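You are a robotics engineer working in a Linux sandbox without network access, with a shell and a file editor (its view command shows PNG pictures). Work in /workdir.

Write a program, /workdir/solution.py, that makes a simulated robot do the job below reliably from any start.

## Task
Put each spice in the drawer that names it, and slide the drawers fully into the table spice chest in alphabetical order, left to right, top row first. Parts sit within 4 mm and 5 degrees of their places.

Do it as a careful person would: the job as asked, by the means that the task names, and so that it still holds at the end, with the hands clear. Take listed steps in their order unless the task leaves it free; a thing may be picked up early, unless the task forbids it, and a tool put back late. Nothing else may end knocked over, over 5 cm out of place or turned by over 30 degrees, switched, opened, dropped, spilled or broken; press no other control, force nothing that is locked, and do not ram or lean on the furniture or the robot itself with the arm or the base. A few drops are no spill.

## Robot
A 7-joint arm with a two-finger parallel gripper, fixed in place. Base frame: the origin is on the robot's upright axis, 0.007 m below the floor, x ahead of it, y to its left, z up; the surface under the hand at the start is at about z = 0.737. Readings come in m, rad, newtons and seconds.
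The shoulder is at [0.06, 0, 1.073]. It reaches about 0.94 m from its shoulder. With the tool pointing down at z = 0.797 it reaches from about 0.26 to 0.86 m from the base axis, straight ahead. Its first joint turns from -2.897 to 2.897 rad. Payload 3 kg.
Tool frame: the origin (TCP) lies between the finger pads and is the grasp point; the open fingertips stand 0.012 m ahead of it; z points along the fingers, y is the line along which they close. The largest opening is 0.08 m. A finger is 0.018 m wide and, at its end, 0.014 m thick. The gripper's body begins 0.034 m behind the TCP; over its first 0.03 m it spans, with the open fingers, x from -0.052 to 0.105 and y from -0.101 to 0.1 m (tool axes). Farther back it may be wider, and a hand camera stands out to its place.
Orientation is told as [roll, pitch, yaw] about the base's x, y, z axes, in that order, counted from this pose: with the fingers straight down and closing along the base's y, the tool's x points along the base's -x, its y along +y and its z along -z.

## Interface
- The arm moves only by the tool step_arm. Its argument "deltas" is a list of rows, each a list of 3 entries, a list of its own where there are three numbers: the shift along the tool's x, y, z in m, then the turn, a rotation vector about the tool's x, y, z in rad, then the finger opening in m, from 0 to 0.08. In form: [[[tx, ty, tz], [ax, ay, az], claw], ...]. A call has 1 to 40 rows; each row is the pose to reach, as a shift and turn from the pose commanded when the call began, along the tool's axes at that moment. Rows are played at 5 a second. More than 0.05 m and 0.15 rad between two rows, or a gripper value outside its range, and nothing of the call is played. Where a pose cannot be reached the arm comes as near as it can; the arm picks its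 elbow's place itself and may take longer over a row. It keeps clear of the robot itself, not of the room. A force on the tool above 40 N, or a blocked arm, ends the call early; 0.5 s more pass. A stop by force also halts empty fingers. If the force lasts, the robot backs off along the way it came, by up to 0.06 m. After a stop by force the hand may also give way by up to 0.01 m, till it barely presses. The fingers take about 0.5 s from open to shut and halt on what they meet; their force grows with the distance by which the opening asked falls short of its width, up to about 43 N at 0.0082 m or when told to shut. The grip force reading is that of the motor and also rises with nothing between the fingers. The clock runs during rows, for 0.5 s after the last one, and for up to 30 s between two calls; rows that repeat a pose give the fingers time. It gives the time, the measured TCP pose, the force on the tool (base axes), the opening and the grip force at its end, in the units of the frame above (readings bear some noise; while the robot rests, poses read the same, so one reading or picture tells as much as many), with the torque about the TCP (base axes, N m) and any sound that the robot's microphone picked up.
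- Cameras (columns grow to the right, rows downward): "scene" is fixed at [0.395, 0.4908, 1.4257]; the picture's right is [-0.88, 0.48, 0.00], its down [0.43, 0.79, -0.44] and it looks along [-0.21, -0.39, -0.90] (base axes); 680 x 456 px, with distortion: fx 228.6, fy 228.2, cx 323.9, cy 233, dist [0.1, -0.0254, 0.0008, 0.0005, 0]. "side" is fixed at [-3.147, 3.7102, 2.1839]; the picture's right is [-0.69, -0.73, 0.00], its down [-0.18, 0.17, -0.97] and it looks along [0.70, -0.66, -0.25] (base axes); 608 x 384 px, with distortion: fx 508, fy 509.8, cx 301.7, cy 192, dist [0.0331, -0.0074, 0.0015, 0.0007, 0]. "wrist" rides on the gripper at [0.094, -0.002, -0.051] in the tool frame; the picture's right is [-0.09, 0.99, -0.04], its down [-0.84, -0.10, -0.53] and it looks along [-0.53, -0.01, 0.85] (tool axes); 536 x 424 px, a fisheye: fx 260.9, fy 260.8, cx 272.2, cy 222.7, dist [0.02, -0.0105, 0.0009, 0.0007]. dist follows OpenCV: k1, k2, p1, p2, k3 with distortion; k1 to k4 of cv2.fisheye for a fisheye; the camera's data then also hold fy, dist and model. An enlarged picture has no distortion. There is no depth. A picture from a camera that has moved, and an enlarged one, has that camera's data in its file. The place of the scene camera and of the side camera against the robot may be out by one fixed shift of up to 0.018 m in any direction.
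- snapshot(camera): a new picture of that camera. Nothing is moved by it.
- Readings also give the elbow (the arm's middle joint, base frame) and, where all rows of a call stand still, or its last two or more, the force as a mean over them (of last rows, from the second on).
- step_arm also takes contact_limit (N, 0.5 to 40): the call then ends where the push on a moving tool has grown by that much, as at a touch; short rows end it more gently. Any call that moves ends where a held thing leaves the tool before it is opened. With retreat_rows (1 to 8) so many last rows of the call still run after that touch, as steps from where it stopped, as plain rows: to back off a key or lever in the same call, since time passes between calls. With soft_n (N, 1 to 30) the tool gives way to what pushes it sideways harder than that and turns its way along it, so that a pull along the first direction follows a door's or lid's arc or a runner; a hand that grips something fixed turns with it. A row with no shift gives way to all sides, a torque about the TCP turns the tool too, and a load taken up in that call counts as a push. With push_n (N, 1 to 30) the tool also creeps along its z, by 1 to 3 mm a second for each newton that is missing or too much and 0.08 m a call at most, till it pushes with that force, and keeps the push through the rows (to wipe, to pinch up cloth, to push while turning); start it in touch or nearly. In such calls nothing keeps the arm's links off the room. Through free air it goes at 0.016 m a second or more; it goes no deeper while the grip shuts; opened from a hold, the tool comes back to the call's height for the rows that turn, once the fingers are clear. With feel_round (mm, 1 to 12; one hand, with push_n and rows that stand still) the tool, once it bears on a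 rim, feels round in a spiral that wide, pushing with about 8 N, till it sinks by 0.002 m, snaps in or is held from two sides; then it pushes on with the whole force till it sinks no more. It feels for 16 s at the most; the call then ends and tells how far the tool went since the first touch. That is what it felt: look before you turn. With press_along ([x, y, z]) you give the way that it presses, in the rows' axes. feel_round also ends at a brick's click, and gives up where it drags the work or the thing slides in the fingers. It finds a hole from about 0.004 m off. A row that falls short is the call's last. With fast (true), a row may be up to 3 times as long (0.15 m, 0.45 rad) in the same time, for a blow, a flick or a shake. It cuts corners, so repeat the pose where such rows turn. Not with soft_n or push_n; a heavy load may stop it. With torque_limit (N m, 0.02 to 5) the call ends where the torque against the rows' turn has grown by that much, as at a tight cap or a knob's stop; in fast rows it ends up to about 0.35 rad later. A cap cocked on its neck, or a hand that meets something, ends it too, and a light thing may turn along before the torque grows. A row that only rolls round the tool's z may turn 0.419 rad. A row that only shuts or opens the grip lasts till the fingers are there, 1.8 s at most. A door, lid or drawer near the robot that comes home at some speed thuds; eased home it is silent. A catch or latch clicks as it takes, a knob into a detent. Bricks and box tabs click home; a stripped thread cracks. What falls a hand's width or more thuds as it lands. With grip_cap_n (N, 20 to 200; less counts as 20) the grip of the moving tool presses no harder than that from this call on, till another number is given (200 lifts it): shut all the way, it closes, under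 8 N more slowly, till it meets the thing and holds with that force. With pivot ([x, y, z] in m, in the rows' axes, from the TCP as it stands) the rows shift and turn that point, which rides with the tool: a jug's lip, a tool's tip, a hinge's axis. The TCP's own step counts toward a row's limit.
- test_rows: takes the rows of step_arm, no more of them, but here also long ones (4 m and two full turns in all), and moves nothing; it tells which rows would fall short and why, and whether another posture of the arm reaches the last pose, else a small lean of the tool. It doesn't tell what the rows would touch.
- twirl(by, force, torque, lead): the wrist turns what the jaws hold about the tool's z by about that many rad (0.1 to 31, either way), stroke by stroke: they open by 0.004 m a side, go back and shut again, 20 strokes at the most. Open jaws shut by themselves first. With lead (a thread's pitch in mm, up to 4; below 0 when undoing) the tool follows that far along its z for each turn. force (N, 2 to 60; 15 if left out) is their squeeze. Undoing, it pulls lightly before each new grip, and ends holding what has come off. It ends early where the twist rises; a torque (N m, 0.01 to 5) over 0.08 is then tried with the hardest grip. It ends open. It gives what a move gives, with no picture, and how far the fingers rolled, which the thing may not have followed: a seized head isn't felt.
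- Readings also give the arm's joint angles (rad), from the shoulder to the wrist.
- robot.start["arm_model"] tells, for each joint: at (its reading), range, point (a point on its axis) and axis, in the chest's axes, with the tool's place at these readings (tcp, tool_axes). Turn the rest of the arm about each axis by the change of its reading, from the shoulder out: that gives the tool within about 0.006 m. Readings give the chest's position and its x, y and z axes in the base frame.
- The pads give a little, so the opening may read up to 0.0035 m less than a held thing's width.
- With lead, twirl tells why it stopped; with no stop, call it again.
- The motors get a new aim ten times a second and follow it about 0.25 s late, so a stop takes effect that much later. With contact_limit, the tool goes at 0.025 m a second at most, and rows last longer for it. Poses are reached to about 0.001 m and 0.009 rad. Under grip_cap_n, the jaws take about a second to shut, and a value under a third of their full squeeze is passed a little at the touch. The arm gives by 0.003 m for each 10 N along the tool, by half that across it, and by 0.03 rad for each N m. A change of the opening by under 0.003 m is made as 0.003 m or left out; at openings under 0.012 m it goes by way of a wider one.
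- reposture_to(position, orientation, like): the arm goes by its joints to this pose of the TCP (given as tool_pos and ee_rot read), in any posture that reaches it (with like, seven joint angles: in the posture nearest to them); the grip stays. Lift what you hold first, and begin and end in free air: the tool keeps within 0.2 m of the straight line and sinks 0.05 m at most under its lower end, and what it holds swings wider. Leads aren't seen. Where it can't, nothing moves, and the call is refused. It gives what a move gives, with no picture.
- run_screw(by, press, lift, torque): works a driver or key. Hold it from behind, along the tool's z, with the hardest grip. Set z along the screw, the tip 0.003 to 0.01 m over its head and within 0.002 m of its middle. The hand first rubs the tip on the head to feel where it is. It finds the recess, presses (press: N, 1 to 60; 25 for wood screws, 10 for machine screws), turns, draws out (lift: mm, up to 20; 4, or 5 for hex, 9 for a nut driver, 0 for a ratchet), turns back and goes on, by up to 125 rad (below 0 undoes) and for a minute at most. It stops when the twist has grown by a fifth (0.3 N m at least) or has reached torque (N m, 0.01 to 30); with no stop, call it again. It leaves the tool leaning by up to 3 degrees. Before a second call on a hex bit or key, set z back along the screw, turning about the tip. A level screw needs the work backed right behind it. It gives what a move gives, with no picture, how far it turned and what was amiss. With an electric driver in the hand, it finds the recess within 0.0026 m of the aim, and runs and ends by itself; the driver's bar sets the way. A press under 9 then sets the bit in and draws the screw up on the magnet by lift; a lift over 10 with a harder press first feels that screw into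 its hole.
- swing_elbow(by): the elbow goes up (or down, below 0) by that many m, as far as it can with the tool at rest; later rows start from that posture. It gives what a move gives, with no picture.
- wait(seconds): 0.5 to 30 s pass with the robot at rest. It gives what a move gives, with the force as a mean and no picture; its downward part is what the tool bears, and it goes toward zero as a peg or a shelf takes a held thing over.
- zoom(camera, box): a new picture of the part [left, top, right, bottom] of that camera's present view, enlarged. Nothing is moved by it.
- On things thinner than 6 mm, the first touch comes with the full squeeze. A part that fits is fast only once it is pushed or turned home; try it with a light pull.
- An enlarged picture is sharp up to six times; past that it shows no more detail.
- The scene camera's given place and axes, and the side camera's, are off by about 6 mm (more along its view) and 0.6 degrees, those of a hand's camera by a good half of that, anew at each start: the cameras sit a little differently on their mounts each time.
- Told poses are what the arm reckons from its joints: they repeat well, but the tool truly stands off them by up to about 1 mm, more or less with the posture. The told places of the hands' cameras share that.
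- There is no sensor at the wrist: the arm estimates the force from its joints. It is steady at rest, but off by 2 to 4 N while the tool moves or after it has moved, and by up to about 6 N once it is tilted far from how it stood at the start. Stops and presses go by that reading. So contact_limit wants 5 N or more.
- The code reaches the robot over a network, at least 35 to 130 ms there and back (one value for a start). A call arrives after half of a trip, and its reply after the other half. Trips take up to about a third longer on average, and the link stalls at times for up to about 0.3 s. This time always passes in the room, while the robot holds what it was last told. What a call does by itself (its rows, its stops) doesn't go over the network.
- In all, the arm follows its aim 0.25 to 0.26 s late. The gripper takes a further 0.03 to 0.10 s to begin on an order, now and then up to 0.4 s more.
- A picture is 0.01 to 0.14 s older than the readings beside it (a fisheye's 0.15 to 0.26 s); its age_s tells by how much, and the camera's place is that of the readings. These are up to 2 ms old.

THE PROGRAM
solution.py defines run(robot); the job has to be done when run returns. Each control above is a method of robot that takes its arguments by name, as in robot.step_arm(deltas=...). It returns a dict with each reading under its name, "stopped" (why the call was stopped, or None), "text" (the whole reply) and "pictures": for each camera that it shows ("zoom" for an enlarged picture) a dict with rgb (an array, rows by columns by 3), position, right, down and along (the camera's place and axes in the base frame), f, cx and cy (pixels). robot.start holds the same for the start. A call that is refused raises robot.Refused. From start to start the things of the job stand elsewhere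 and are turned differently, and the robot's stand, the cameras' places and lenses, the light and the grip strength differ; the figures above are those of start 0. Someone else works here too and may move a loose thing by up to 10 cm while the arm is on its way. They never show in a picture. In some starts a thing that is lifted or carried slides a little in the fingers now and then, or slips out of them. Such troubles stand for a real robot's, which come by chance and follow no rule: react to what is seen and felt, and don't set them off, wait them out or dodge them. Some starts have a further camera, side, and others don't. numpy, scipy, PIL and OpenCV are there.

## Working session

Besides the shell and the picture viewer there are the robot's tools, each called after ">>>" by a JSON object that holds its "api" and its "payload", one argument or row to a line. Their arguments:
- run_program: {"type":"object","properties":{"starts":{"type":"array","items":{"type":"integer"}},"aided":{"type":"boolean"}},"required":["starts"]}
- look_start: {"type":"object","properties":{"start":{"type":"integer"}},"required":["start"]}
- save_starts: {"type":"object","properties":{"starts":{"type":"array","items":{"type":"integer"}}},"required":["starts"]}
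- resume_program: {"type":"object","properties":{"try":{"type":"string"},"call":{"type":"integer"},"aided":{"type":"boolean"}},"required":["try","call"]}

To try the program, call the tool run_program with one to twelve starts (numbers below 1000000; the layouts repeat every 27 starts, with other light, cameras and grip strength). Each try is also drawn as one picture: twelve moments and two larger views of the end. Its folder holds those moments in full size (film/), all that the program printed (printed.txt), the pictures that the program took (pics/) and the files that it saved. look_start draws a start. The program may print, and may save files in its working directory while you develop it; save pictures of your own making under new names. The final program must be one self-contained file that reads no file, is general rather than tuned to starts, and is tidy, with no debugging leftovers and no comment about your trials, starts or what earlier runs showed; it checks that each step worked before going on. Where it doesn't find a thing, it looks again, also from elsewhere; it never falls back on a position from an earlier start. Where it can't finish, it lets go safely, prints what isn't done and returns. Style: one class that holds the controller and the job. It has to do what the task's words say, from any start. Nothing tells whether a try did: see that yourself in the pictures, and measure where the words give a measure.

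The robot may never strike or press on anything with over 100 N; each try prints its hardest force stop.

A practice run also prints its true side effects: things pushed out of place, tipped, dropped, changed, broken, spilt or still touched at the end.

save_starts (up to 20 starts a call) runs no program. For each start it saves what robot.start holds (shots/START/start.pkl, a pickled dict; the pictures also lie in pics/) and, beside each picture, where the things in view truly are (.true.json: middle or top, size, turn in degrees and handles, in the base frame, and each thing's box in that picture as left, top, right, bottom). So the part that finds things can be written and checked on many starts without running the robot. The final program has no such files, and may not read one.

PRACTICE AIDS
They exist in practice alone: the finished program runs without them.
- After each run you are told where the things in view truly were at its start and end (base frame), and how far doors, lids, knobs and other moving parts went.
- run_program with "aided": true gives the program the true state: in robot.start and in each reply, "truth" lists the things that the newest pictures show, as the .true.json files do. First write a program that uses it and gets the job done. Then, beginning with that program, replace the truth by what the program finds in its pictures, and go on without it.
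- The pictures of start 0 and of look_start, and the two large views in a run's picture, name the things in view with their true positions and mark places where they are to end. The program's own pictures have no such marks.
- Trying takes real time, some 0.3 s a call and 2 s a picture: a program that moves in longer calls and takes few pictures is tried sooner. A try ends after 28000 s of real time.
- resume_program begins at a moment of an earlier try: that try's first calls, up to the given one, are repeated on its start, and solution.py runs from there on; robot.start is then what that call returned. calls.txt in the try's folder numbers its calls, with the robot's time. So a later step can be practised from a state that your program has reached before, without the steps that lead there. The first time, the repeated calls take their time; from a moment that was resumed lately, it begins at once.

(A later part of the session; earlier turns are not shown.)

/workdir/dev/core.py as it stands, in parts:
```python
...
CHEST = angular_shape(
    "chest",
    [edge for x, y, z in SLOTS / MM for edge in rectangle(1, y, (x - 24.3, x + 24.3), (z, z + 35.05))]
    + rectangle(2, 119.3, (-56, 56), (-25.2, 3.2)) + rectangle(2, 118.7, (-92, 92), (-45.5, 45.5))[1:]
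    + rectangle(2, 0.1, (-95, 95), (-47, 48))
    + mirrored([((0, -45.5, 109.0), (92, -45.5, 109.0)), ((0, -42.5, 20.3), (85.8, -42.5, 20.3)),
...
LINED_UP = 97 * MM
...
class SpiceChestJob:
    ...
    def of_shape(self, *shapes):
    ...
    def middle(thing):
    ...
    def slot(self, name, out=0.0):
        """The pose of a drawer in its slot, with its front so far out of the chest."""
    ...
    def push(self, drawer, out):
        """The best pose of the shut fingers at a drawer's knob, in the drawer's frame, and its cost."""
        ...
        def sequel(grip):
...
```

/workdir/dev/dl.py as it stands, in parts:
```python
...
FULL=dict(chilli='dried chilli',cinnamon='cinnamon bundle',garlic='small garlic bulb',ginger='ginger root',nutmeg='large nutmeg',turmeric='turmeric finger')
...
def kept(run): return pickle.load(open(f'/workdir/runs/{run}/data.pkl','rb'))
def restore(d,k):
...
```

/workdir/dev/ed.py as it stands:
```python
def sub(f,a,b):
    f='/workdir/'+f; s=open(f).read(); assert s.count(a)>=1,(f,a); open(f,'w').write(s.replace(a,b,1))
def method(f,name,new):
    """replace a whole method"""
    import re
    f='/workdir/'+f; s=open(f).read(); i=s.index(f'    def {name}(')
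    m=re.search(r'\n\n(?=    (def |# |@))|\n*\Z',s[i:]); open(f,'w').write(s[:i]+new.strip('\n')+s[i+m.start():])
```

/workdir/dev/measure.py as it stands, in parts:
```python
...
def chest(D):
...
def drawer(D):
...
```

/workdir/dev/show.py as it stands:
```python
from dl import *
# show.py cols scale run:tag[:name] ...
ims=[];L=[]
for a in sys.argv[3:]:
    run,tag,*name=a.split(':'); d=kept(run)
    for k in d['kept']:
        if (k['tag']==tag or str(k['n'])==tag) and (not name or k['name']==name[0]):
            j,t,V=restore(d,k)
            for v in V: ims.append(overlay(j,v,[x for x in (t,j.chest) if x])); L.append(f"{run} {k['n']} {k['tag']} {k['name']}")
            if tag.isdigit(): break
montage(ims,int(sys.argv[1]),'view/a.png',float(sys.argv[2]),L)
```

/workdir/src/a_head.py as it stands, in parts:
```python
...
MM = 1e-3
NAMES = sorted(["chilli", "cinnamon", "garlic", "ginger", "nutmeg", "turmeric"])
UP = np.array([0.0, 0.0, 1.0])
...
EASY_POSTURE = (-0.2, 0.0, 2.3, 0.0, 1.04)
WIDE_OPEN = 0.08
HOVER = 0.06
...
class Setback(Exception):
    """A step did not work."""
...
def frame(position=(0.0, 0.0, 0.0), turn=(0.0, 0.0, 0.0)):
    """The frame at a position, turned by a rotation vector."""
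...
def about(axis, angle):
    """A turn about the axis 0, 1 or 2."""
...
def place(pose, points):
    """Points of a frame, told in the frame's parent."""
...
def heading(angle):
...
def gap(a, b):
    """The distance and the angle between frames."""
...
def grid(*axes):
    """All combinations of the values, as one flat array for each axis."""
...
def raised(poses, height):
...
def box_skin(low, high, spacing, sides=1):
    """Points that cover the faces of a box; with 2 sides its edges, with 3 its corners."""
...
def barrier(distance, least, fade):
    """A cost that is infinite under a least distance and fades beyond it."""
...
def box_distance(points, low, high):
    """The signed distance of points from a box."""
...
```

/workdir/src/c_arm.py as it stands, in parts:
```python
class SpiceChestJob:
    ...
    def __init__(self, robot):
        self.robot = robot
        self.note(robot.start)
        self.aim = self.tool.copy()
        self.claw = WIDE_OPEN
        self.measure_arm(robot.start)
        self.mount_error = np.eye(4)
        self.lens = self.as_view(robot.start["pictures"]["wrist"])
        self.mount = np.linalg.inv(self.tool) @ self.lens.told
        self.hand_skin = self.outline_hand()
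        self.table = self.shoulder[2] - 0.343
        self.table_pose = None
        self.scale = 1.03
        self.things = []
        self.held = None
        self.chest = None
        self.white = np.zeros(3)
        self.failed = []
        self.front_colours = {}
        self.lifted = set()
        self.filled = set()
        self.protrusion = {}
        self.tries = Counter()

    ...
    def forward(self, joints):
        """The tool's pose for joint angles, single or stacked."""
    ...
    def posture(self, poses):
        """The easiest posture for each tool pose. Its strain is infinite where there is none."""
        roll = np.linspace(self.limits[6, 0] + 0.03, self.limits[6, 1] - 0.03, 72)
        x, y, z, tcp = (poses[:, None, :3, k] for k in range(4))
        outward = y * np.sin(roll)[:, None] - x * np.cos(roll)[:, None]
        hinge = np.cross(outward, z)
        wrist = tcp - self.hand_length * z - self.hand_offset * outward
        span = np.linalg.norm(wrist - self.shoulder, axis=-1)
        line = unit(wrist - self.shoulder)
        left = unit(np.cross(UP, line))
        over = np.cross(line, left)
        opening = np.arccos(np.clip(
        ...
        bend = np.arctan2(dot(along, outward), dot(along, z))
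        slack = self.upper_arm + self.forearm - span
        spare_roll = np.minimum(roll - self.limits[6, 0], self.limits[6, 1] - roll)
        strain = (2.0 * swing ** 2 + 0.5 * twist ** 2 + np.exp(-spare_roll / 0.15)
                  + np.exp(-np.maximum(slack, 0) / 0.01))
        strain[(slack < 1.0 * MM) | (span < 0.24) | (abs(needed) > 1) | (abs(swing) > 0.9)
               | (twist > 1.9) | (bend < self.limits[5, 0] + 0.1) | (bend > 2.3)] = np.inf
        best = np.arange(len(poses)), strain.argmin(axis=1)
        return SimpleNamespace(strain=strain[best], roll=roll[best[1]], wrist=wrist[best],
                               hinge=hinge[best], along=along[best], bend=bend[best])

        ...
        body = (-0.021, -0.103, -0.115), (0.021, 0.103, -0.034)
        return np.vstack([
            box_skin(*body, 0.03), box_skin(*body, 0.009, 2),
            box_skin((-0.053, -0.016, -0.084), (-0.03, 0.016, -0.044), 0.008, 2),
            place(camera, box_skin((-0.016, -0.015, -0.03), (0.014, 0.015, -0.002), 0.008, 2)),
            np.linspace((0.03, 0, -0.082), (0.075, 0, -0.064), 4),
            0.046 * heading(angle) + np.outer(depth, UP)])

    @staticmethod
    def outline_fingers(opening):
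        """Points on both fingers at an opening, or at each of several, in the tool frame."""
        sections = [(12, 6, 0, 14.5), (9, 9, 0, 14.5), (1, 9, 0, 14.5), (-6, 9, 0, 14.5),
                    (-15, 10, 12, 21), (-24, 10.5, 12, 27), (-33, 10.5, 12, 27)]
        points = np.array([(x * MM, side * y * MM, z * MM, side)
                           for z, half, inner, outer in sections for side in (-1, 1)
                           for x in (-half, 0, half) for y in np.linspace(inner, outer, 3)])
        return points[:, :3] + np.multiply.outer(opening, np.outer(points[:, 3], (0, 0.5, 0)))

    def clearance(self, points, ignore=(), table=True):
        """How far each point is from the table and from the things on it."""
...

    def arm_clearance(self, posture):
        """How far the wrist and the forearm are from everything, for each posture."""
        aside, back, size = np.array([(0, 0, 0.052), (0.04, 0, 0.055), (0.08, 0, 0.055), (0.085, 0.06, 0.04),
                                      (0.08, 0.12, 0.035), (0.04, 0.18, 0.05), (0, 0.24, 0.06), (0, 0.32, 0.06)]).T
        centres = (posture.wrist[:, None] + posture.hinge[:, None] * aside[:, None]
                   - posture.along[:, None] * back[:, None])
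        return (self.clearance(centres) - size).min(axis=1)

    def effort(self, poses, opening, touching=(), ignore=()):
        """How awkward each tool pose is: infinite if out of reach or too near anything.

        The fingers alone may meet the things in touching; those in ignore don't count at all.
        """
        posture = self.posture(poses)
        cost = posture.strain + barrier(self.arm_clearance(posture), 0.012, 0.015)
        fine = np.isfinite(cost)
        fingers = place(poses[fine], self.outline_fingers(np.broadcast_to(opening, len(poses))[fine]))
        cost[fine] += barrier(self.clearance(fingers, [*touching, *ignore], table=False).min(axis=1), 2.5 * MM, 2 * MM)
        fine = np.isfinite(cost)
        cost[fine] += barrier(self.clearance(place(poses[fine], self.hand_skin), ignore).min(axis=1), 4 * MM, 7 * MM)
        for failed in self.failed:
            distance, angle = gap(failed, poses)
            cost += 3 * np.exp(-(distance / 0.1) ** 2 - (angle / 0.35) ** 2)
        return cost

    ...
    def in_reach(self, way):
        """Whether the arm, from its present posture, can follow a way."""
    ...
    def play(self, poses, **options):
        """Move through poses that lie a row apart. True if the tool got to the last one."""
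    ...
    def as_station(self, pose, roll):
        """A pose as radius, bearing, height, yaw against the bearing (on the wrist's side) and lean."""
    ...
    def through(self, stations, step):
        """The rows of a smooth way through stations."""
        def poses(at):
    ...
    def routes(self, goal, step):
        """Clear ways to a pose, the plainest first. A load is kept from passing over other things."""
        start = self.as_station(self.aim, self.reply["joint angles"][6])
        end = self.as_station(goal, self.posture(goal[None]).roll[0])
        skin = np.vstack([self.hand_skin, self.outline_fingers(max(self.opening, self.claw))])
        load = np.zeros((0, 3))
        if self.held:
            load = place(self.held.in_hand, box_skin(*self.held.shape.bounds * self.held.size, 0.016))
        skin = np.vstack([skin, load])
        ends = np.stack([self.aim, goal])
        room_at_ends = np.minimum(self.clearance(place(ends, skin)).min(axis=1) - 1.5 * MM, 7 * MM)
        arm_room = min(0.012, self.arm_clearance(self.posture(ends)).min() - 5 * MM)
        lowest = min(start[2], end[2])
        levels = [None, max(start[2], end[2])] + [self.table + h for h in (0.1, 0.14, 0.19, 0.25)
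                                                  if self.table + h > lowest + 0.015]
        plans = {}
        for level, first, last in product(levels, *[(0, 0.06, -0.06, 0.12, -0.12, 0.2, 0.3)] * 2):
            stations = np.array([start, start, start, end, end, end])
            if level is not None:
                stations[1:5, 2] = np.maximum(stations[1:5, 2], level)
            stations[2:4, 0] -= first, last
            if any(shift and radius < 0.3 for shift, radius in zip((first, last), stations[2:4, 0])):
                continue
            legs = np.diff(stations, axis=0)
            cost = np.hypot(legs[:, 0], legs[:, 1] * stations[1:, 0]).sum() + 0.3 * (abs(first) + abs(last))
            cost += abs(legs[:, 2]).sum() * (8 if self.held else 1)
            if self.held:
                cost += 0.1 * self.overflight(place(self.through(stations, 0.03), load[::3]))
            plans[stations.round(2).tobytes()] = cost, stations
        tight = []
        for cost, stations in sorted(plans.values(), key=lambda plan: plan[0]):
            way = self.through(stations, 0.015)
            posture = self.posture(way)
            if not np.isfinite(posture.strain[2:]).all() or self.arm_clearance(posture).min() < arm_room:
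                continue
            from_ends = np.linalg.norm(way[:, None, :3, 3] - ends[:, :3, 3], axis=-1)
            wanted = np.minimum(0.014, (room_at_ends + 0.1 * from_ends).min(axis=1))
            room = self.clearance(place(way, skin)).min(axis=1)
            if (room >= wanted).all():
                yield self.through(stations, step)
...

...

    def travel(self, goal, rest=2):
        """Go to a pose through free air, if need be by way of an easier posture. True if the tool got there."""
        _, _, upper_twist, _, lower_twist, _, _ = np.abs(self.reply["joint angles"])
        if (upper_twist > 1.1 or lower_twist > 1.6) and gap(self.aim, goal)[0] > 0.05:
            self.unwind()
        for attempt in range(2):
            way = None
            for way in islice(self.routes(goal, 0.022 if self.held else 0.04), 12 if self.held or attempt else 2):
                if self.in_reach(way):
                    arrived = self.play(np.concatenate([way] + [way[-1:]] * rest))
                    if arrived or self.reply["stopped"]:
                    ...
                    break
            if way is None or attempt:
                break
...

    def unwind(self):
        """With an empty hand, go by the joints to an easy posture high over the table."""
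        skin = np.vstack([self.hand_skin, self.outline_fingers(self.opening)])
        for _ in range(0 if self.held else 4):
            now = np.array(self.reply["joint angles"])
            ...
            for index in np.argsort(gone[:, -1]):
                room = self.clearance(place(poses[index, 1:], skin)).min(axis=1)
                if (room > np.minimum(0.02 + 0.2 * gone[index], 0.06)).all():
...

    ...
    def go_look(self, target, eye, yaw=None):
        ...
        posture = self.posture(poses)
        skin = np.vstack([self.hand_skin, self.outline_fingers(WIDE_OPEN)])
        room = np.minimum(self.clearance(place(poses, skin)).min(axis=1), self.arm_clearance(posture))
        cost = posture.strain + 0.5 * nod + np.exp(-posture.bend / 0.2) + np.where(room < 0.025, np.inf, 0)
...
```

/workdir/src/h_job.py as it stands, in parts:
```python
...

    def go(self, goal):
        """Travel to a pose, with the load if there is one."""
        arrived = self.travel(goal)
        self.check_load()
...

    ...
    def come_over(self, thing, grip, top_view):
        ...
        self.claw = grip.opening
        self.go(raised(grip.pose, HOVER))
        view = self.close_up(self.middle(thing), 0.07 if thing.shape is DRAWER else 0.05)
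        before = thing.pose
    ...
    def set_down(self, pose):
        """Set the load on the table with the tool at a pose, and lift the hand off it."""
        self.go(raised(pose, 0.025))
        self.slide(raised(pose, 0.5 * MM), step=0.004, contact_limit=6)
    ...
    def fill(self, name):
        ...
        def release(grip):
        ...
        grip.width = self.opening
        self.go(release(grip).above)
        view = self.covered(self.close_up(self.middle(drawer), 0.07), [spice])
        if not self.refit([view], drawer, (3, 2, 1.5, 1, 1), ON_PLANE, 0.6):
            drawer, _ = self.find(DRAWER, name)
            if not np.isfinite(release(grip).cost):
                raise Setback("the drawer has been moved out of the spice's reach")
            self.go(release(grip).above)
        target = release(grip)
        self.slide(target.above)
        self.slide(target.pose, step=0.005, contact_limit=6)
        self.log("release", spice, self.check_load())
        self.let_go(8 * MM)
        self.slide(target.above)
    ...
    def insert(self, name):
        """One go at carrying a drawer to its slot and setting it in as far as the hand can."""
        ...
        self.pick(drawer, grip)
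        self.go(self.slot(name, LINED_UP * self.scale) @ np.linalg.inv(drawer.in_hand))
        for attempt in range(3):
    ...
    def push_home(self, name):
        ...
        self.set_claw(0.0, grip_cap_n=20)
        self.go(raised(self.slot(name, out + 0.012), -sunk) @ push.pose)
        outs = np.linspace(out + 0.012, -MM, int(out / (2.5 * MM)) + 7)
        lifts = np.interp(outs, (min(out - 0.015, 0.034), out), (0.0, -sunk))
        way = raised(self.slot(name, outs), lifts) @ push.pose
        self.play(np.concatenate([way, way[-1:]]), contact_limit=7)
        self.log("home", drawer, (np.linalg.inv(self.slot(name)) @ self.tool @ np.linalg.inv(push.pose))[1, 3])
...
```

```bash
cd /workdir && python dev/show.py 3 0.7 015_start10:162 015_start10:512 015_start10:522
```

```text
(no output)
```

View /workdir/view/a.png

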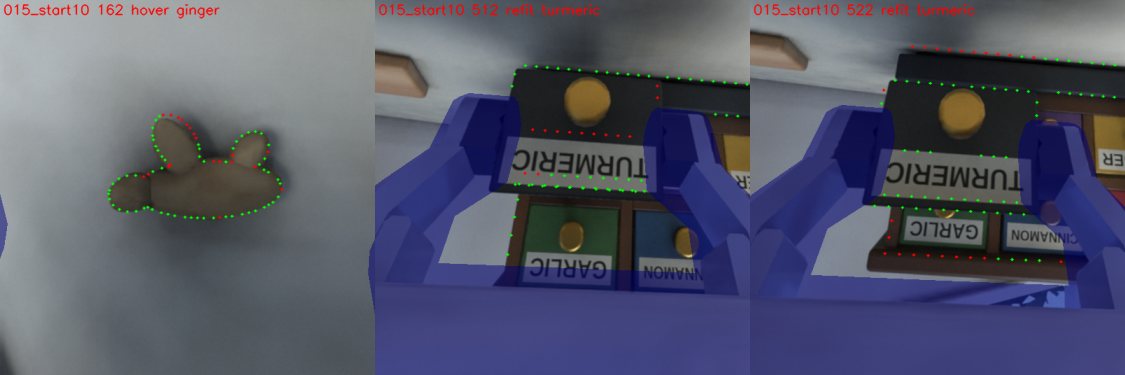

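```bash
cd /workdir && cat > dev/t_slide.py <<'E'
from dl import *
np.set_printoptions(precision=1)
for run in sys.argv[1:]:
    K=kept(run)['kept']; out=[]; g=None
    for k in K:
        nm=f"{k['name']} spice drawer" if k['kind']=='drawer' else FULL.get(k['kind']); t=k['truth'].get(nm)
        if not t: continue
        p=place(np.linalg.inv(k['tool']),t['centre'])*1000
        if k['tag']=='grip': g=(nm,p,t['tilt']) if t['n']==k['n'] else None
        elif g and nm==g[0] and k['tag'] in('release','refit'):
            if t['n']==k['n']: out.append((np.linalg.norm(p-g[1]),nm,p-g[1],g[2],t['tilt'],k['n']))
            g=None
    print(run,len(out),[(o[1][:22],o[2].round(1).tolist(),*o[3:]) for o in out if o[0]>1.7 or abs(o[3]-o[4])>3 and 'drawer' in o[1]])
E
python dev/t_slide.py $(ls runs | grep -E "^01[345]")
```

```text
013_start3 6 []
013_start5 2 []
014_start0 14 []
014_start1 12 [('dried chilli', [-0.4, 2.4, -0.7], 11, 8, 78), ('ginger root', [1.9, 0.3, 1.3], 0, 0, 149), ('cinnamon spice drawer', [1.4, -1.4, 0.2], 0, 0, 237), ('ginger spice drawer', [-1.7, -0.2, -1.3], 0, 0, 299), ('nutmeg spice drawer', [-2.6, 0.1, -1.1], 0, 0, 330)]
014_start2 1 []
014_start4 11 [('dried chilli', [-1.9, -0.4, 0.7], 9, 9, 75), ('ginger root', [1.2, 1.4, -0.3], 0, 0, 152), ('large nutmeg', [0.8, -2.1, -0.1], 0, 0, 170), ('turmeric finger', [-1.6, -1.5, -0.9], 0, 0, 187), ('cinnamon spice drawer', [1.1, 1.7, -0.1], 0, 0, 236), ('garlic spice drawer', [2.0, 0.8, 0.0], 0, 0, 266), ('turmeric spice drawer', [1.1, 2.2, 0.0], 0, 0, 375)]
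014_start5 12 []
014_start6 12 []
014_start7 12 []
014_start8 12 [('ginger root', [2.5, 0.3, 0.0], 0, 0, 126)]
015_start10 14 []
015_start11 12 []
015_start12 2 []
015_start4 12 [('ginger root', [1.6, 0.6, -0.2], 0, 0, 175), ('large nutmeg', [-0.1, -2.7, 0.4], 0, 0, 196), ('turmeric finger', [-1.0, -1.3, -1.2], 0, 0, 217), ('cinnamon spice drawer', [1.0, 1.6, -0.2], 0, 0, 288), ('garlic spice drawer', [1.6, 1.1, -0.2], 0, 0, 326)]
015_start7 12 []
015_start9 12 [('small garlic bulb', [0.9, -1.2, -0.7], 0, 6, 151), ('turmeric finger', [0.0, -0.2, 3.6], 1, 1, 220)]
```

```bash
cd /workdir && cat > dev/t4.py <<'E'
from dl import *
d=kept('015_start10'); k=[k for k in d['kept'] if k['n']==162][0]
j,g,V=restore(d,k); q=np.array([0.22,1.45,0.23,0.73,0.57,0.46,1.92]); T=j.forward(q); print(k['joints']); print(T,j.table); print(k['tool'])
c=j.clearance(place(T,j.hand_skin)); print(c.min(),j.hand_skin[c.argmin()])
F=j.outline_fingers(.073); c=j.clearance(place(T,F),[g]); print(c.min(),F[c.argmin()])
p=j.posture(T[None]); print(p, j.arm_clearance(p))
print([(t.shape.kind,t.name,j.middle(t).round(3).tolist()) for t in j.things if np.linalg.norm(j.middle(t)-p.wrist[0])<.25]); print({n:(t['centre'],t['size'],t['yaw']) for n,t in k['truth'].items() if 'board' in n or 'root' in n})
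E
python dev/t4.py
```

```text
[0.197, 1.264, 0.225, 0.953, 0.597, 0.433, 1.93]
[[ 0.424   0.8103  0.4046  0.878 ]
 [ 0.6096 -0.5857  0.5342  0.2913]
 [ 0.6698  0.0202 -0.7422  0.7525]
 [ 0.      0.      0.      1.    ]] 0.7225771730989162
[[ 0.4469  0.8018  0.3968  0.8734]
 [ 0.6037 -0.5976  0.5276  0.288 ]
 [ 0.6601  0.0038 -0.7511  0.7981]
 [ 0.      0.      0.      1.    ]]
0.01008571307955665 [-0.046  0.    -0.17 ]
0.015969127305076936 [-0.006 -0.051  0.012]
namespace(strain=array([1.1285]), roll=array([1.8874]), wrist=array([[0.7148, 0.213 , 0.8861]]), hinge=array([[0.1507, 0.7616, 0.6303]]), along=array([[ 0.7751,  0.3047, -0.5535]]), bend=array([0.4796])) [0.0383]
[('chest', None, [0.799, 0.06, 0.783]), ('drawer', 'garlic', [0.595, 0.261, 0.74]), ('drawer', 'chilli', [0.538, 0.132, 0.74]), ('board', None, [0.764, 0.333, 0.728]), ('nutmeg', 'nutmeg', [0.694, 0.166, 0.733]), ('ginger', 'ginger', [0.877, 0.293, 0.731])]
{'ginger root': ([0.877, 0.291, 0.73], [0.025, 0.049, 0.015], 55.0), 'oak spice board': ([0.763, 0.33, 0.728], [0.226, 0.086, 0.011], -99.0), 'beech spice board': ([0.903, -0.214, 0.728], [0.226, 0.086, 0.011], -78.0)}
```

```bash
cd /workdir && grep -m1 "slots" runs/015_start10/log.txt; cat >> dev/t4.py <<'E'
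k2=[k for k in d['kept'] if k['tag']=='slots'][0]; print(gap(k2['pose'],j.chest.pose))
corn=place(j.chest.pose,box_skin(*CHEST.boxes[0]*j.scale,1,3)); L=place(np.linalg.inv(T),corn); print(L[np.argsort(np.hypot(L[:,0],L[:,1]))[:4]]); print(place(np.linalg.inv(T),p.wrist))
E
python dev/t4.py | tail -6
```

```text
235 slots None  {} err[-0.1  0.6 -0.5] yaw-0.4 tilt0.0/0 age0 
(np.float64(0.0002627920088225436), np.float64(0.0002575998527463535))
[[-0.0499  0.0096 -0.1685]
 [-0.0565  0.0094 -0.1611]
 [-0.1113 -0.0321 -0.2251]
 [-0.118  -0.0323 -0.2177]]
[[-0.0274 -0.0837 -0.207 ]]
```

```bash
cd /workdir && python - <<'E'
import sys; sys.path.insert(0,'dev')
from ed import *
sub('src/a_head.py','WIDE_OPEN =','HAND_BODY = np.array([(-0.021, -0.103, -0.135), (0.021, 0.103, -0.034)])\nWIDE_OPEN =')
method('src/c_arm.py','outline_hand','''
    def outline_hand():
        """Points on the edges of the hand without its fingers, in the tool frame."""
        camera = frame((0.09, 0, -0.05)) @ about(1, -0.57)
        angle, depth = grid(np.arange(16) * np.pi / 8, (-0.29, -0.11))
        return np.vstack([
            box_skin(*HAND_BODY, 0.007, 2), box_skin((-0.053, -0.016, -0.084), (-0.03, 0.016, -0.044), 0.007, 2),
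            place(camera, box_skin((-0.016, -0.015, -0.03), (0.014, 0.015, -0.002), 0.007, 2)),
            np.linspace((0.03, 0, -0.082), (0.075, 0, -0.064), 7), 0.047 * heading(angle) + np.outer(depth, UP)])
''')
sub('src/c_arm.py','    def outline_hand():','    @staticmethod\n    def outline_hand():')
sub('src/c_arm.py','''    def arm_clearance(''','''    def hand_clearance(self, poses, more=(), ignore=()):
        """How far the hand, with more sets of points in its frame, is from everything at each pose."""
        room = self.clearance(place(poses, np.vstack([self.hand_skin, *more])), ignore).min(axis=-1)
        for chest in self.of_shape(CHEST):
            ledge = place(np.linalg.inv(poses) @ chest.pose, box_skin(*CHEST.boxes[0] * chest.size, 0.012, 2))
            round_axis = np.stack([np.hypot(ledge[..., 0], ledge[..., 1]), ledge[..., 2]], axis=-1)
            to_wrist = box_distance(round_axis, (-1, -0.29), (0.05, -0.11))
            room = np.minimum(room, np.minimum(to_wrist, box_distance(ledge, *HAND_BODY)).min(axis=-1))
        return room

    def arm_clearance(''')
sub('src/c_arm.py','''        return (self.clearance(centres) - size).min(axis=1)
''','''        return np.minimum((self.clearance(centres) - size).min(axis=1), self.clearance(posture.knuckle) - 0.052)
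''')
sub('src/c_arm.py','''        return SimpleNamespace(strain=strain[best], roll=roll[best[1]], wrist=wrist[best],
                               hinge=hinge[best], along=along[best], bend=bend[best])''','''        return SimpleNamespace(strain=strain[best], roll=roll[best[1]], wrist=wrist[best], hinge=hinge[best],
                               along=along[best], bend=bend[best],
                               knuckle=wrist[best] + outward[best] * self.hand_offset / 2)''')
sub('src/c_arm.py','barrier(self.clearance(place(poses[fine], self.hand_skin), ignore).min(axis=1), 4 * MM','barrier(self.hand_clearance(poses[fine], ignore=ignore), 4 * MM')
sub('src/c_arm.py','''        skin = np.vstack([self.hand_skin, self.outline_fingers(max(self.opening, self.claw))])
        load = np.zeros((0, 3))
        if self.held:
            load = place(self.held.in_hand, box_skin(*self.held.shape.bounds * self.held.size, 0.016))
        skin = np.vstack([skin, load])
''','''        more = [self.outline_fingers(max(self.opening, self.claw))]
        if self.held:
            more.append(place(self.held.in_hand, box_skin(*self.held.shape.bounds * self.held.size, 0.012)))
''')
sub('src/c_arm.py','self.clearance(place(ends, skin)).min(axis=1)','self.hand_clearance(ends, more)')
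sub('src/c_arm.py','load[::3]','more[1][::5]')
sub('src/c_arm.py','room = self.clearance(place(way, skin)).min(axis=1)','room = self.hand_clearance(way, more)')
sub('src/c_arm.py','''        skin = np.vstack([self.hand_skin, self.outline_fingers(self.opening)])
        for _ in range(0 if''','''        for _ in range(0 if''')
sub('src/c_arm.py','self.clearance(place(poses[index, 1:], skin)).min(axis=1)','self.hand_clearance(poses[index, 1:], [self.outline_fingers(self.opening)])')
sub('src/c_arm.py','''        skin = np.vstack([self.hand_skin, self.outline_fingers(WIDE_OPEN)])
        room = np.minimum(self.clearance(place(poses, skin)).min(axis=1), self.arm_clearance(posture))''','''        room = np.minimum(self.hand_clearance(poses, [self.outline_fingers(WIDE_OPEN)]), self.arm_clearance(posture))''')
# follow-up poses are tested with the route
sub('src/c_arm.py','''    def travel(self, goal, rest=2):
        """Go to a pose through free air, if need be by way of an easier posture. True if the tool got there."""
''','''    def travel(self, goal, *onward):
        """Go through free air to a pose from which the onward poses are in reach. True if the tool got there."""
''')
sub('src/c_arm.py','12 if self.held or attempt else 2','20 if self.held or attempt else 2')
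sub('src/c_arm.py','if self.in_reach(way):','if self.in_reach(np.array([*way, *onward])):')
sub('src/c_arm.py','np.concatenate([way] + [way[-1:]] * rest)','np.array([*way, goal, goal])')
sub('src/c_arm.py','if way is None or attempt:','if way is None or attempt or self.held:')
sub('src/c_arm.py','''        if (upper_twist > 1.1 or lower_twist > 1.6) and gap(self.aim, goal)[0] > 0.05:''','''        if (upper_twist > 1.1 or lower_twist > 1.6) and gap(self.aim, goal)[0] > 0.05 and not self.held:''')
sub('src/c_arm.py','range(0 if self.held else 4)','range(4)')
sub('src/h_job.py','def go(self, goal):','def go(self, goal, *onward):')
sub('src/h_job.py','arrived = self.travel(goal)','arrived = self.travel(goal, *onward)')
sub('src/h_job.py','''        self.go(raised(grip.pose, HOVER))
        view''','''        self.go(raised(grip.pose, HOVER), grip.pose)
        view''')
sub('src/h_job.py','self.go(raised(pose, 0.025))','self.go(raised(pose, 0.025), pose)')
sub('src/h_job.py','''        self.go(release(grip).above)
        view''','''        target = release(grip)
        self.go(target.above, target.pose)
        view''')
sub('src/h_job.py','''            if not np.isfinite(release(grip).cost):
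                raise Setback("the drawer has been moved out of the spice's reach")
            self.go(release(grip).above)
''','''            target = release(grip)
            if not np.isfinite(target.cost):
                raise Setback("the drawer has been moved out of the spice's reach")
            self.go(target.above, target.pose)
''')
sub('src/h_job.py','self.go(self.slot(name, LINED_UP * self.scale) @ np.linalg.inv(drawer.in_hand))','self.go(*self.slot(name, (LINED_UP * self.scale, grip.sequel.out)) @ np.linalg.inv(drawer.in_hand))')
sub('src/h_job.py','''        self.go(raised(self.slot(name, out + 0.012), -sunk) @ push.pose)
''','')
sub('src/h_job.py','''        self.play(np.concatenate([way, way[-1:]]), contact''','''        self.go(way[0], way[-1])
        self.play(np.array([*way, way[-1]]), contact''')
E
bash dev/build.sh dev/trace.py; cat > dev/t4.py <<'E'
from dl import *
d=kept('015_start9'); k=[k for k in d['kept'] if k['n']==475][0]
j,g,V=restore(d,k); j.protrusion={n:0 for n in NAMES[:5]}; g.in_hand=np.linalg.inv(j.tool)@g.pose; j.held=g; j.opening=.05; j.claw=0
j.aim=j.tool=raised(j.tool,.025); goal=j.slot('turmeric',LINED_UP*j.scale)@np.linalg.inv(g.in_hand)
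more=[j.outline_fingers(.05),place(g.in_hand,box_skin(*g.shape.bounds*g.size,.012))]
E=np.stack([j.aim,goal]); print(j.hand_clearance(E,more),j.posture(E).strain,j.posture(E).roll,k['joints'])
print(j.as_station(j.aim,k['joints'][6]),j.as_station(goal,j.posture(E).roll[1]))
t=time.time(); print(len(list(j.routes(goal,.02))),time.time()-t)
s,e=j.as_station(j.aim,k['joints'][6]),j.as_station(goal,j.posture(E).roll[1])
for lev,last in ((.1,.06),(.1,.12),(.19,0)):
    S=np.array([s,s,s,e,e,e]); S[1:5,2]=j.table+lev; S[3,0]-=last
    w=j.through(S,.015); print((j.hand_clearance(w,more)*1000).round(), np.isfinite(j.posture(w).strain).all())
E
python dev/t4.py
```

```text
[0.025  0.0162] [0.2615 0.34  ] [-1.1444 -3.2188] [0.211, 0.799, 0.543, 1.902, -1.285, 0.913, -0.766]
[ 0.6029  0.6292  0.7841  1.7686 -0.0064  0.501 ] [ 0.5336 -0.1009  0.7936  3.5971 -0.0064  0.501 ]
0 3.128577947616577
[ 30.  40.  55.  70.  76.  76.  76.  76.  76.  76.  68.  55.  42.  29.  16.   5.  -2. -14. -18. -20. -19. -18. -15.  -7.  -1.   3.   8.  15.  23.  32.  43.  55.  46.  32.  19.   5.   3.   3.  11.
  16.] True
[30. 40. 54. 69. 76. 76. 76. 76. 76. 76. 72. 59. 47. 35. 23. 12.  4.  3.  2.  1.  2.  4.  8. 11. 18. 28. 38. 50. 62. 75. 76. 76. 76. 76. 76. 70. 57. 44. 31. 18.  5.  3.  3. 11. 16.] True
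[ 30.  40.  55.  69.  84.  99. 100. 100. 100. 100. 100. 100. 100. 100. 100.  93.  81.  70.  59.  50.  43.  40.  40.  40.  40.  40.  40.  40.  40.  40.  40.  40.  40.  40.  40.  40.  40.  40.  43.
  30.  19.  16.  10.   3.   3.   3.   3.  11.  16.] True
```

```bash
cd /workdir && wc -l src/*.py dev/*.py && cat src/a_head.py src/b_models.py
```

```text
   118 src/a_head.py
   146 src/b_models.py
   416 src/c_arm.py
    76 src/d_table.py
   209 src/e_sight.py
   231 src/f_find.py
   172 src/g_plan.py
   303 src/h_job.py
    44 dev/base0.py
    50 dev/collect.py
  1671 dev/core.py
    56 dev/dl.py
     7 dev/ed.py
    10 dev/inside.py
     9 dev/m2.py
    73 dev/measure.py
    15 dev/mont.py
    10 dev/rep.py
    11 dev/show.py
    22 dev/stats.py
    12 dev/t1.py
    12 dev/t4.py
     6 dev/t_blob.py
     9 dev/t_chest.py
    24 dev/t_class.py
    23 dev/t_drawer.py
     8 dev/t_gar.py
    21 dev/t_hand.py
    33 dev/t_in.py
    14 dev/t_label.py
    16 dev/t_mosaic.py
    10 dev/t_ortho.py
     8 dev/t_post.py
    19 dev/t_read.py
     8 dev/t_route.py
    10 dev/t_sizes.py
    13 dev/t_slide.py
     8 dev/t_spice.py
    19 dev/t_table.py
    46 dev/trace.py
  3968 total
"""Fill six spice drawers and slide them into the spice chest in alphabetical order."""

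from collections import Counter
from itertools import islice, product
from types import SimpleNamespace

import cv2
import numpy as np
from scipy import fft, ndimage, signal
from scipy.optimize import linear_sum_assignment
from scipy.spatial import ConvexHull
from scipy.spatial.transform import Rotation

MM = 1e-3
NAMES = sorted(["chilli", "cinnamon", "garlic", "ginger", "nutmeg", "turmeric"])
UP = np.array([0.0, 0.0, 1.0])
FINGERS_DOWN = np.diag([-1.0, 1.0, -1.0, 1.0])
EASY_POSTURE = (-0.2, 0.0, 2.3, 0.0, 1.04)
HAND_BODY = np.array([(-0.021, -0.103, -0.135), (0.021, 0.103, -0.034)])
WIDE_OPEN = 0.08
HOVER = 0.06
FLUSH = 1.5 * MM
SQUARE = 0.3
MOST_TRIES = 7

# How far a thing may be off in a fit: its shift (m) and its turn (rad), along its own axes.
ON_PLANE = (0.005, 0.005, 0, 0, 0, 0.15)
ANY_WAY = (0.005, 0.005, 0.005, 0.15, 0.15, 0.15)


class Setback(Exception):
    """A step did not work."""


# Frames: 4 x 4 matrices, single or stacked.

def frame(position=(0.0, 0.0, 0.0), turn=(0.0, 0.0, 0.0)):
    """The frame at a position, turned by a rotation vector."""
    position, turn = np.broadcast_arrays(np.asarray(position, float), np.asarray(turn, float))
    out = np.zeros(position.shape[:-1] + (4, 4))
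    matrices = Rotation.from_rotvec(turn.reshape(-1, 3).copy()).as_matrix()
    out[..., :3, :3] = matrices.reshape(out.shape[:-2] + (3, 3))
    out[..., :3, 3] = position
    out[..., 3, 3] = 1.0
    return out


def about(axis, angle):
    """A turn about the axis 0, 1 or 2."""
    return frame(turn=np.multiply.outer(angle, np.eye(3)[axis]))


def place(pose, points):
    """Points of a frame, told in the frame's parent."""
    points = np.asarray(points, float)
    origin = pose[..., :3, 3] if points.ndim == 1 else pose[..., None, :3, 3]
    return points @ np.swapaxes(pose[..., :3, :3], -1, -2) + origin


def unit(vectors):
    return vectors / (np.linalg.norm(vectors, axis=-1, keepdims=True) + 1e-12)


def dot(a, b):
    return np.sum(a * b, axis=-1)


def wrap(angle, period=2 * np.pi):
    return (angle + period / 2) % period - period / 2


def heading(angle):
    return np.stack([np.cos(angle), np.sin(angle), np.zeros_like(angle)], axis=-1)


def yaw_of(pose):
    """How far a roughly upright frame is turned about the vertical."""
    return np.arctan2(pose[..., 1, 0] - pose[..., 0, 1], pose[..., 0, 0] + pose[..., 1, 1])


def turn_of(pose):
    return Rotation.from_matrix(pose[..., :3, :3]).as_rotvec()


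def gap(a, b):
    """The distance and the angle between frames."""
    between = np.linalg.inv(a) @ b
    return np.linalg.norm(between[..., :3, 3], axis=-1), np.linalg.norm(turn_of(between), axis=-1)


def grid(*axes):
    """All combinations of the values, as one flat array for each axis."""
    return [values.ravel() for values in np.meshgrid(*axes, indexing="ij")]


def raised(poses, height):
    return frame(np.multiply.outer(height, UP)) @ poses


def box_skin(low, high, spacing, sides=1):
    """Points that cover the faces of a box; with 2 sides its edges, with 3 its corners."""
    axes = [np.linspace(a, b, int(np.ceil((b - a) / spacing)) + 1) for a, b in zip(low, high)]
    points = np.stack(grid(*axes), axis=1)
    return points[(np.isclose(points, low) | np.isclose(points, high)).sum(axis=1) >= sides]


def barrier(distance, least, fade):
    """A cost that is infinite under a least distance and fades beyond it."""
    return np.where(distance < least, np.inf, 1.5 * np.exp(-np.maximum(distance - least, 0) / fade))


def box_distance(points, low, high):
    """The signed distance of points from a box."""
    beyond = np.maximum(low - points, points - high)
    outside = np.maximum(beyond, 0.0)
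    return np.sqrt(np.einsum("...i,...i", outside, outside)) + np.minimum(beyond.max(axis=-1), 0.0)


# The shapes of the things, in mm at their nominal size. Each stands on its xy plane. For the chest and the
# drawers, x runs to the right as seen from the front and y to the rear.

def rectangle(axis, level, first, second):
    """The edges of a rectangle that lies across an axis."""
    corners = [np.insert([float(first[i]), second[k]], axis, level) for i, k in ((0, 0), (1, 0), (1, 1), (0, 1))]
    return list(zip(corners, corners[1:] + corners[:1]))


def mirrored(edges):
    return [*np.array(edges, float), *np.array(edges) * (-1, 1, 1)]


def along_edges(edges, spacing):
    """Points along straight edges, and the direction at each."""
    starts, ends = np.array(edges, float).transpose(1, 0, 2)
    counts = np.maximum(1, np.round(np.linalg.norm(ends - starts, axis=1) / spacing)).astype(int)
    shares = np.concatenate([(np.arange(count) + 0.8) / (count + 0.6) for count in counts])
    starts, spans = np.repeat(starts, counts, axis=0), np.repeat(ends - starts, counts, axis=0)
    return (starts + shares[:, None] * spans) * MM, unit(spans)


def angular_shape(kind, edges, spacing, boxes, level):
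    """A shape with fixed edges. Its level is the height of the outline that it shows from above."""
    points, directions = along_edges(edges, spacing)
    boxes = np.array(boxes) * MM
    return SimpleNamespace(kind=kind, points=points, directions=directions, parts=None, boxes=boxes, level=level * MM,
                           bounds=np.array([boxes[:, 0].min(axis=0), boxes[:, 1].max(axis=0)]))


def turned(start, end, radii):
    """Rings of points on a solid of revolution; the rings lie closer towards its ends."""
    start, end = np.array(start, float), np.array(end, float)
    across = unit(np.cross(end - start, (1, 0, 0)))
    ring = heading(np.arange(20) * np.pi / 10)[:, :2] @ [across, unit(np.cross(end - start, across))]
    centres = start + np.outer(np.sin(np.linspace(0, np.pi / 2, len(radii))) ** 2, end - start)
    return (centres[:, None] + np.multiply.outer(radii, ring)).reshape(-1, 3) * MM


def spice_shape(kind, *parts):
    """A shape made of convex parts, with its length along y."""
    bounds = np.array([np.vstack(parts).min(axis=0), np.vstack(parts).max(axis=0)])
    return SimpleNamespace(kind=kind, parts=parts, boxes=bounds[None], bounds=bounds, level=0.45 * bounds[1, 2])


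TABLE_HALF = np.array([0.43, 0.65])
SLOTS = np.array([(x, -42.5, z) for z in (73.9, 32.0) for x in (-55.1, 0.0, 55.1)]) * MM
CHEST = angular_shape(
    "chest",
    [edge for x, y, z in SLOTS / MM for edge in rectangle(1, y, (x - 24.3, x + 24.3), (z, z + 35.05))]
    + rectangle(2, 119.3, (-56, 56), (-25.2, 3.2)) + rectangle(2, 118.7, (-92, 92), (-45.5, 45.5))[1:]
    + rectangle(2, 0.1, (-95, 95), (-47, 48))
    + mirrored([((0, -45.5, 109.0), (92, -45.5, 109.0)), ((0, -42.5, 20.3), (85.8, -42.5, 20.3)),
                ((85.8, -42.5, 20.3), (85.8, -42.5, 109.0)), ((85.8, 43.1, 20.3), (85.8, 43.1, 109.0)),
                ((85.8, -42.5, 20.3), (85.8, 43.1, 20.3))]),
    8, [((-92, -45.5, 109.0), (92, 45.5, 118.7)), ((-85.8, -42.5, 0), (85.8, 43.1, 109.0)),
        ((-95, -47, 0), (95, 48, 20.3))], 119.0)
DRAWER = angular_shape(
    "drawer",
    rectangle(2, 33.5, (-23.25, 23.25), (0, 6.2)) + rectangle(1, 0, (-21.1, 21.1), (19.3, 30.7))
    + rectangle(2, 3.75, (-19.5, 19.5), (53.4, 66.5))[::2]
    + mirrored([((0, 0, 0), (23.25, 0, 0)), ((23.25, 0, 0), (23.25, 0, 33.5)), ((23.25, 6.2, 0), (23.25, 6.2, 33.5)),
                ((23.25, 6.2, 33.5), (23.25, 73.5, 33.5)), ((19.65, 6.2, 33.5), (19.65, 73.5, 33.5)),
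                ((23.25, 6.2, 0), (23.25, 73.5, 0)), ((23.25, 73.5, 33.5), (20.9, 79.1, 31)),
                ((0, 79.1, 31), (19.65, 79.1, 31)), ((0, 75.4, 31), (19.65, 75.4, 31)),
                ((0, 79.1, 2.1), (19.65, 79.1, 2.1)), ((19.65, 6.2, 3.75), (19.65, 6.2, 33.5)),
                ((0, 6.2, 3.75), (19.65, 6.2, 3.75))]),
    4, [((-23.25, 0, 0), (23.25, 6.2, 33.5)), ((-23.25, 0, 0), (-19.65, 73.5, 33.5)),
        ((19.65, 0, 0), (23.25, 73.5, 33.5)), ((-20.9, 75.4, 2.1), (20.9, 79.1, 31)),
        ((-23.25, 0, 0), (23.25, 73.5, 3.75)), ((-6, -15.2, 7), (6, 0, 19))], 33.5)
BOARD = angular_shape("board", rectangle(2, 10, (-43, 43), (-109, 109)) + rectangle(2, 0, (-43, 43), (-109, 109)),
                      8, [((-43, -109, 0), (43, 109, 10))], 10)
OVAL = np.sin(np.linspace(0.05, np.pi - 0.05, 9))
SPICES = {shape.kind: shape for shape in [
    spice_shape("chilli", turned((0, -17, 9.5), (0, 26.7, 3), (4.5, 7.3, 8.6, 8.1, 6.7, 4.9, 3.1, 1.3, 0.3)),
                turned((0, -17, 9.5), (0, -26, 11), (2.4, 2))),
    spice_shape("cinnamon", *(turned((x, -28, z), (x, 28, z), (5, 5)) for x, z in ((-4.9, 5), (4.9, 5), (0, 13.6)))),
    spice_shape("garlic", turned((0, 0, 0), (0, 0, 24), (5, 8, 12, 14.6, 14.6, 11.8, 7.5, 3.5, 2))),
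    spice_shape("ginger", turned((-3.5, -23, 7.5), (-7, 18, 7.5), 7.8 * OVAL),
                turned((-7, 12.5, 7.5), (-8.5, 24.8, 7.5), 5 * OVAL),
                turned((0.3, 2.3, 7.5), (13.7, 13.3, 7.5), 5.5 * OVAL),
                turned((2, -9.7, 7.5), (10.7, -17, 7.5), 4.7 * OVAL)),
    spice_shape("nutmeg", turned((0, -12.8, 9.7), (0, 12.8, 9.7), 9.9 * OVAL)),
    spice_shape("turmeric", turned((0, -24.3, 7.3), (0, 24.3, 7.3), (0.7, 4.6, 7.4, 7.4, 7.4, 7.4, 7.4, 4.6, 0.7)))]}
# Redness and blueness against the table, and brightness against the ground, as logarithms.
TINTS = {"chilli": (0.83, 0.12, -0.53), "cinnamon": (0.39, -0.14, -0.82), "garlic": (0.0, 0.07, 0.06),
         "ginger": (0.14, -0.22, -0.3), "nutmeg": (0.21, -0.14, -0.75), "turmeric": (0.42, -0.67, -0.6)}
CAVITY = np.array([(-19.65, 6.2, 3.75), (19.65, 75.4, 33.5)]) * MM
FLOOR_MIDDLE = np.r_[CAVITY.mean(axis=0)[:2], CAVITY[0, 2]]
KNOB_TIP = np.array([0, -15.2, 13]) * MM
LINED_UP = 97 * MM


def is_long(shape):
    breadth, length, _ = np.ptp(shape.bounds, axis=0)
    return length > 1.5 * breadth


def hidden_by(boxes, points, eye):
    """Which points the boxes hide from an eye."""
    ray = eye - points + 1e-12
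    first, second = (boxes[:, None, 0] - points) / ray, (boxes[:, None, 1] - points) / ray
    enter, leave = np.minimum(first, second).max(axis=2), np.maximum(first, second).min(axis=2)
    return ((leave > enter) & (leave > 0) & (enter < 1)).any(axis=0)


def contour(shape, eye):
    """The points of a shape's edges that show from an eye, and the edge's direction at each."""
    if shape.parts is None:
        shown = ~hidden_by(shape.boxes + np.array([[0.4], [-0.4]]) * MM, shape.points, eye)
        return shape.points[shown], shape.directions[shown]
    across = unit(np.cross(eye, (0.01, 1.0, 0.0)))
    screen = np.stack([across, unit(np.cross(eye, across))], axis=1)
    hulls = [ConvexHull(part @ screen) for part in shape.parts]
    points, directions = along_edges(np.vstack([part[hull.simplices] for part, hull in zip(shape.parts, hulls)]) / MM, 2)
    depths = [(points @ screen @ hull.equations[:, :2].T + hull.equations[:, 2]).max(axis=1) for hull in hulls]
    shown = np.flatnonzero(np.min(depths, axis=0) > -0.1 * MM)
    shown = shown[np.unique(np.round(points[shown] @ screen / (1.5 * MM)), axis=0, return_index=True)[1]]
    return points[shown], directions[shown]


def edge_field(image, faint, blur=0.8):
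    """For each pixel its colour edge as a complex number: twice the angle of its normal, of size 1 well above faint."""
    tone = cv2.GaussianBlur(np.log(image + 12.0), (0, 0), blur)
    slope = cv2.Sobel(tone, -1, 1, 0, scale=1 / 8) + 1j * cv2.Sobel(tone, -1, 0, 1, scale=1 / 8)
    return (slope ** 2).mean(axis=2) / ((abs(slope) ** 2).mean(axis=2) + faint ** 2)


def sample(image, spots):
    """The values of an image at pixel positions of any array shape."""
    values = cv2.remap(image, spots.reshape(len(spots), -1, 2).astype(np.float32), None, cv2.INTER_LINEAR)
    return values.reshape(spots.shape[:-1] + image.shape[2:])


def lettering(name, width):
    """A name in bold capitals as a picture of its ink, so many pixels wide."""
    letters = []
    for letter in name.upper():
        ink = cv2.putText(np.zeros((120, 120), np.uint8), letter, (20, 95), cv2.FONT_HERSHEY_SIMPLEX, 3, 255, 14)
        left, top, across, down = cv2.boundingRect(ink)
        breadth = {"I": 15, "L": 50, "T": 54, "E": 56, "G": 66, "O": 66, "M": 71}.get(letter, 61)
        letters.append(np.pad(cv2.resize(ink[top:top + down, left:left + across], (breadth, 69)), ((10, 10), (6, 6))))
    ink = np.hstack(letters).astype(np.float32)
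    return cv2.resize(ink, None, fx=width / ink.shape[1], fy=width / ink.shape[1], interpolation=cv2.INTER_AREA)
```

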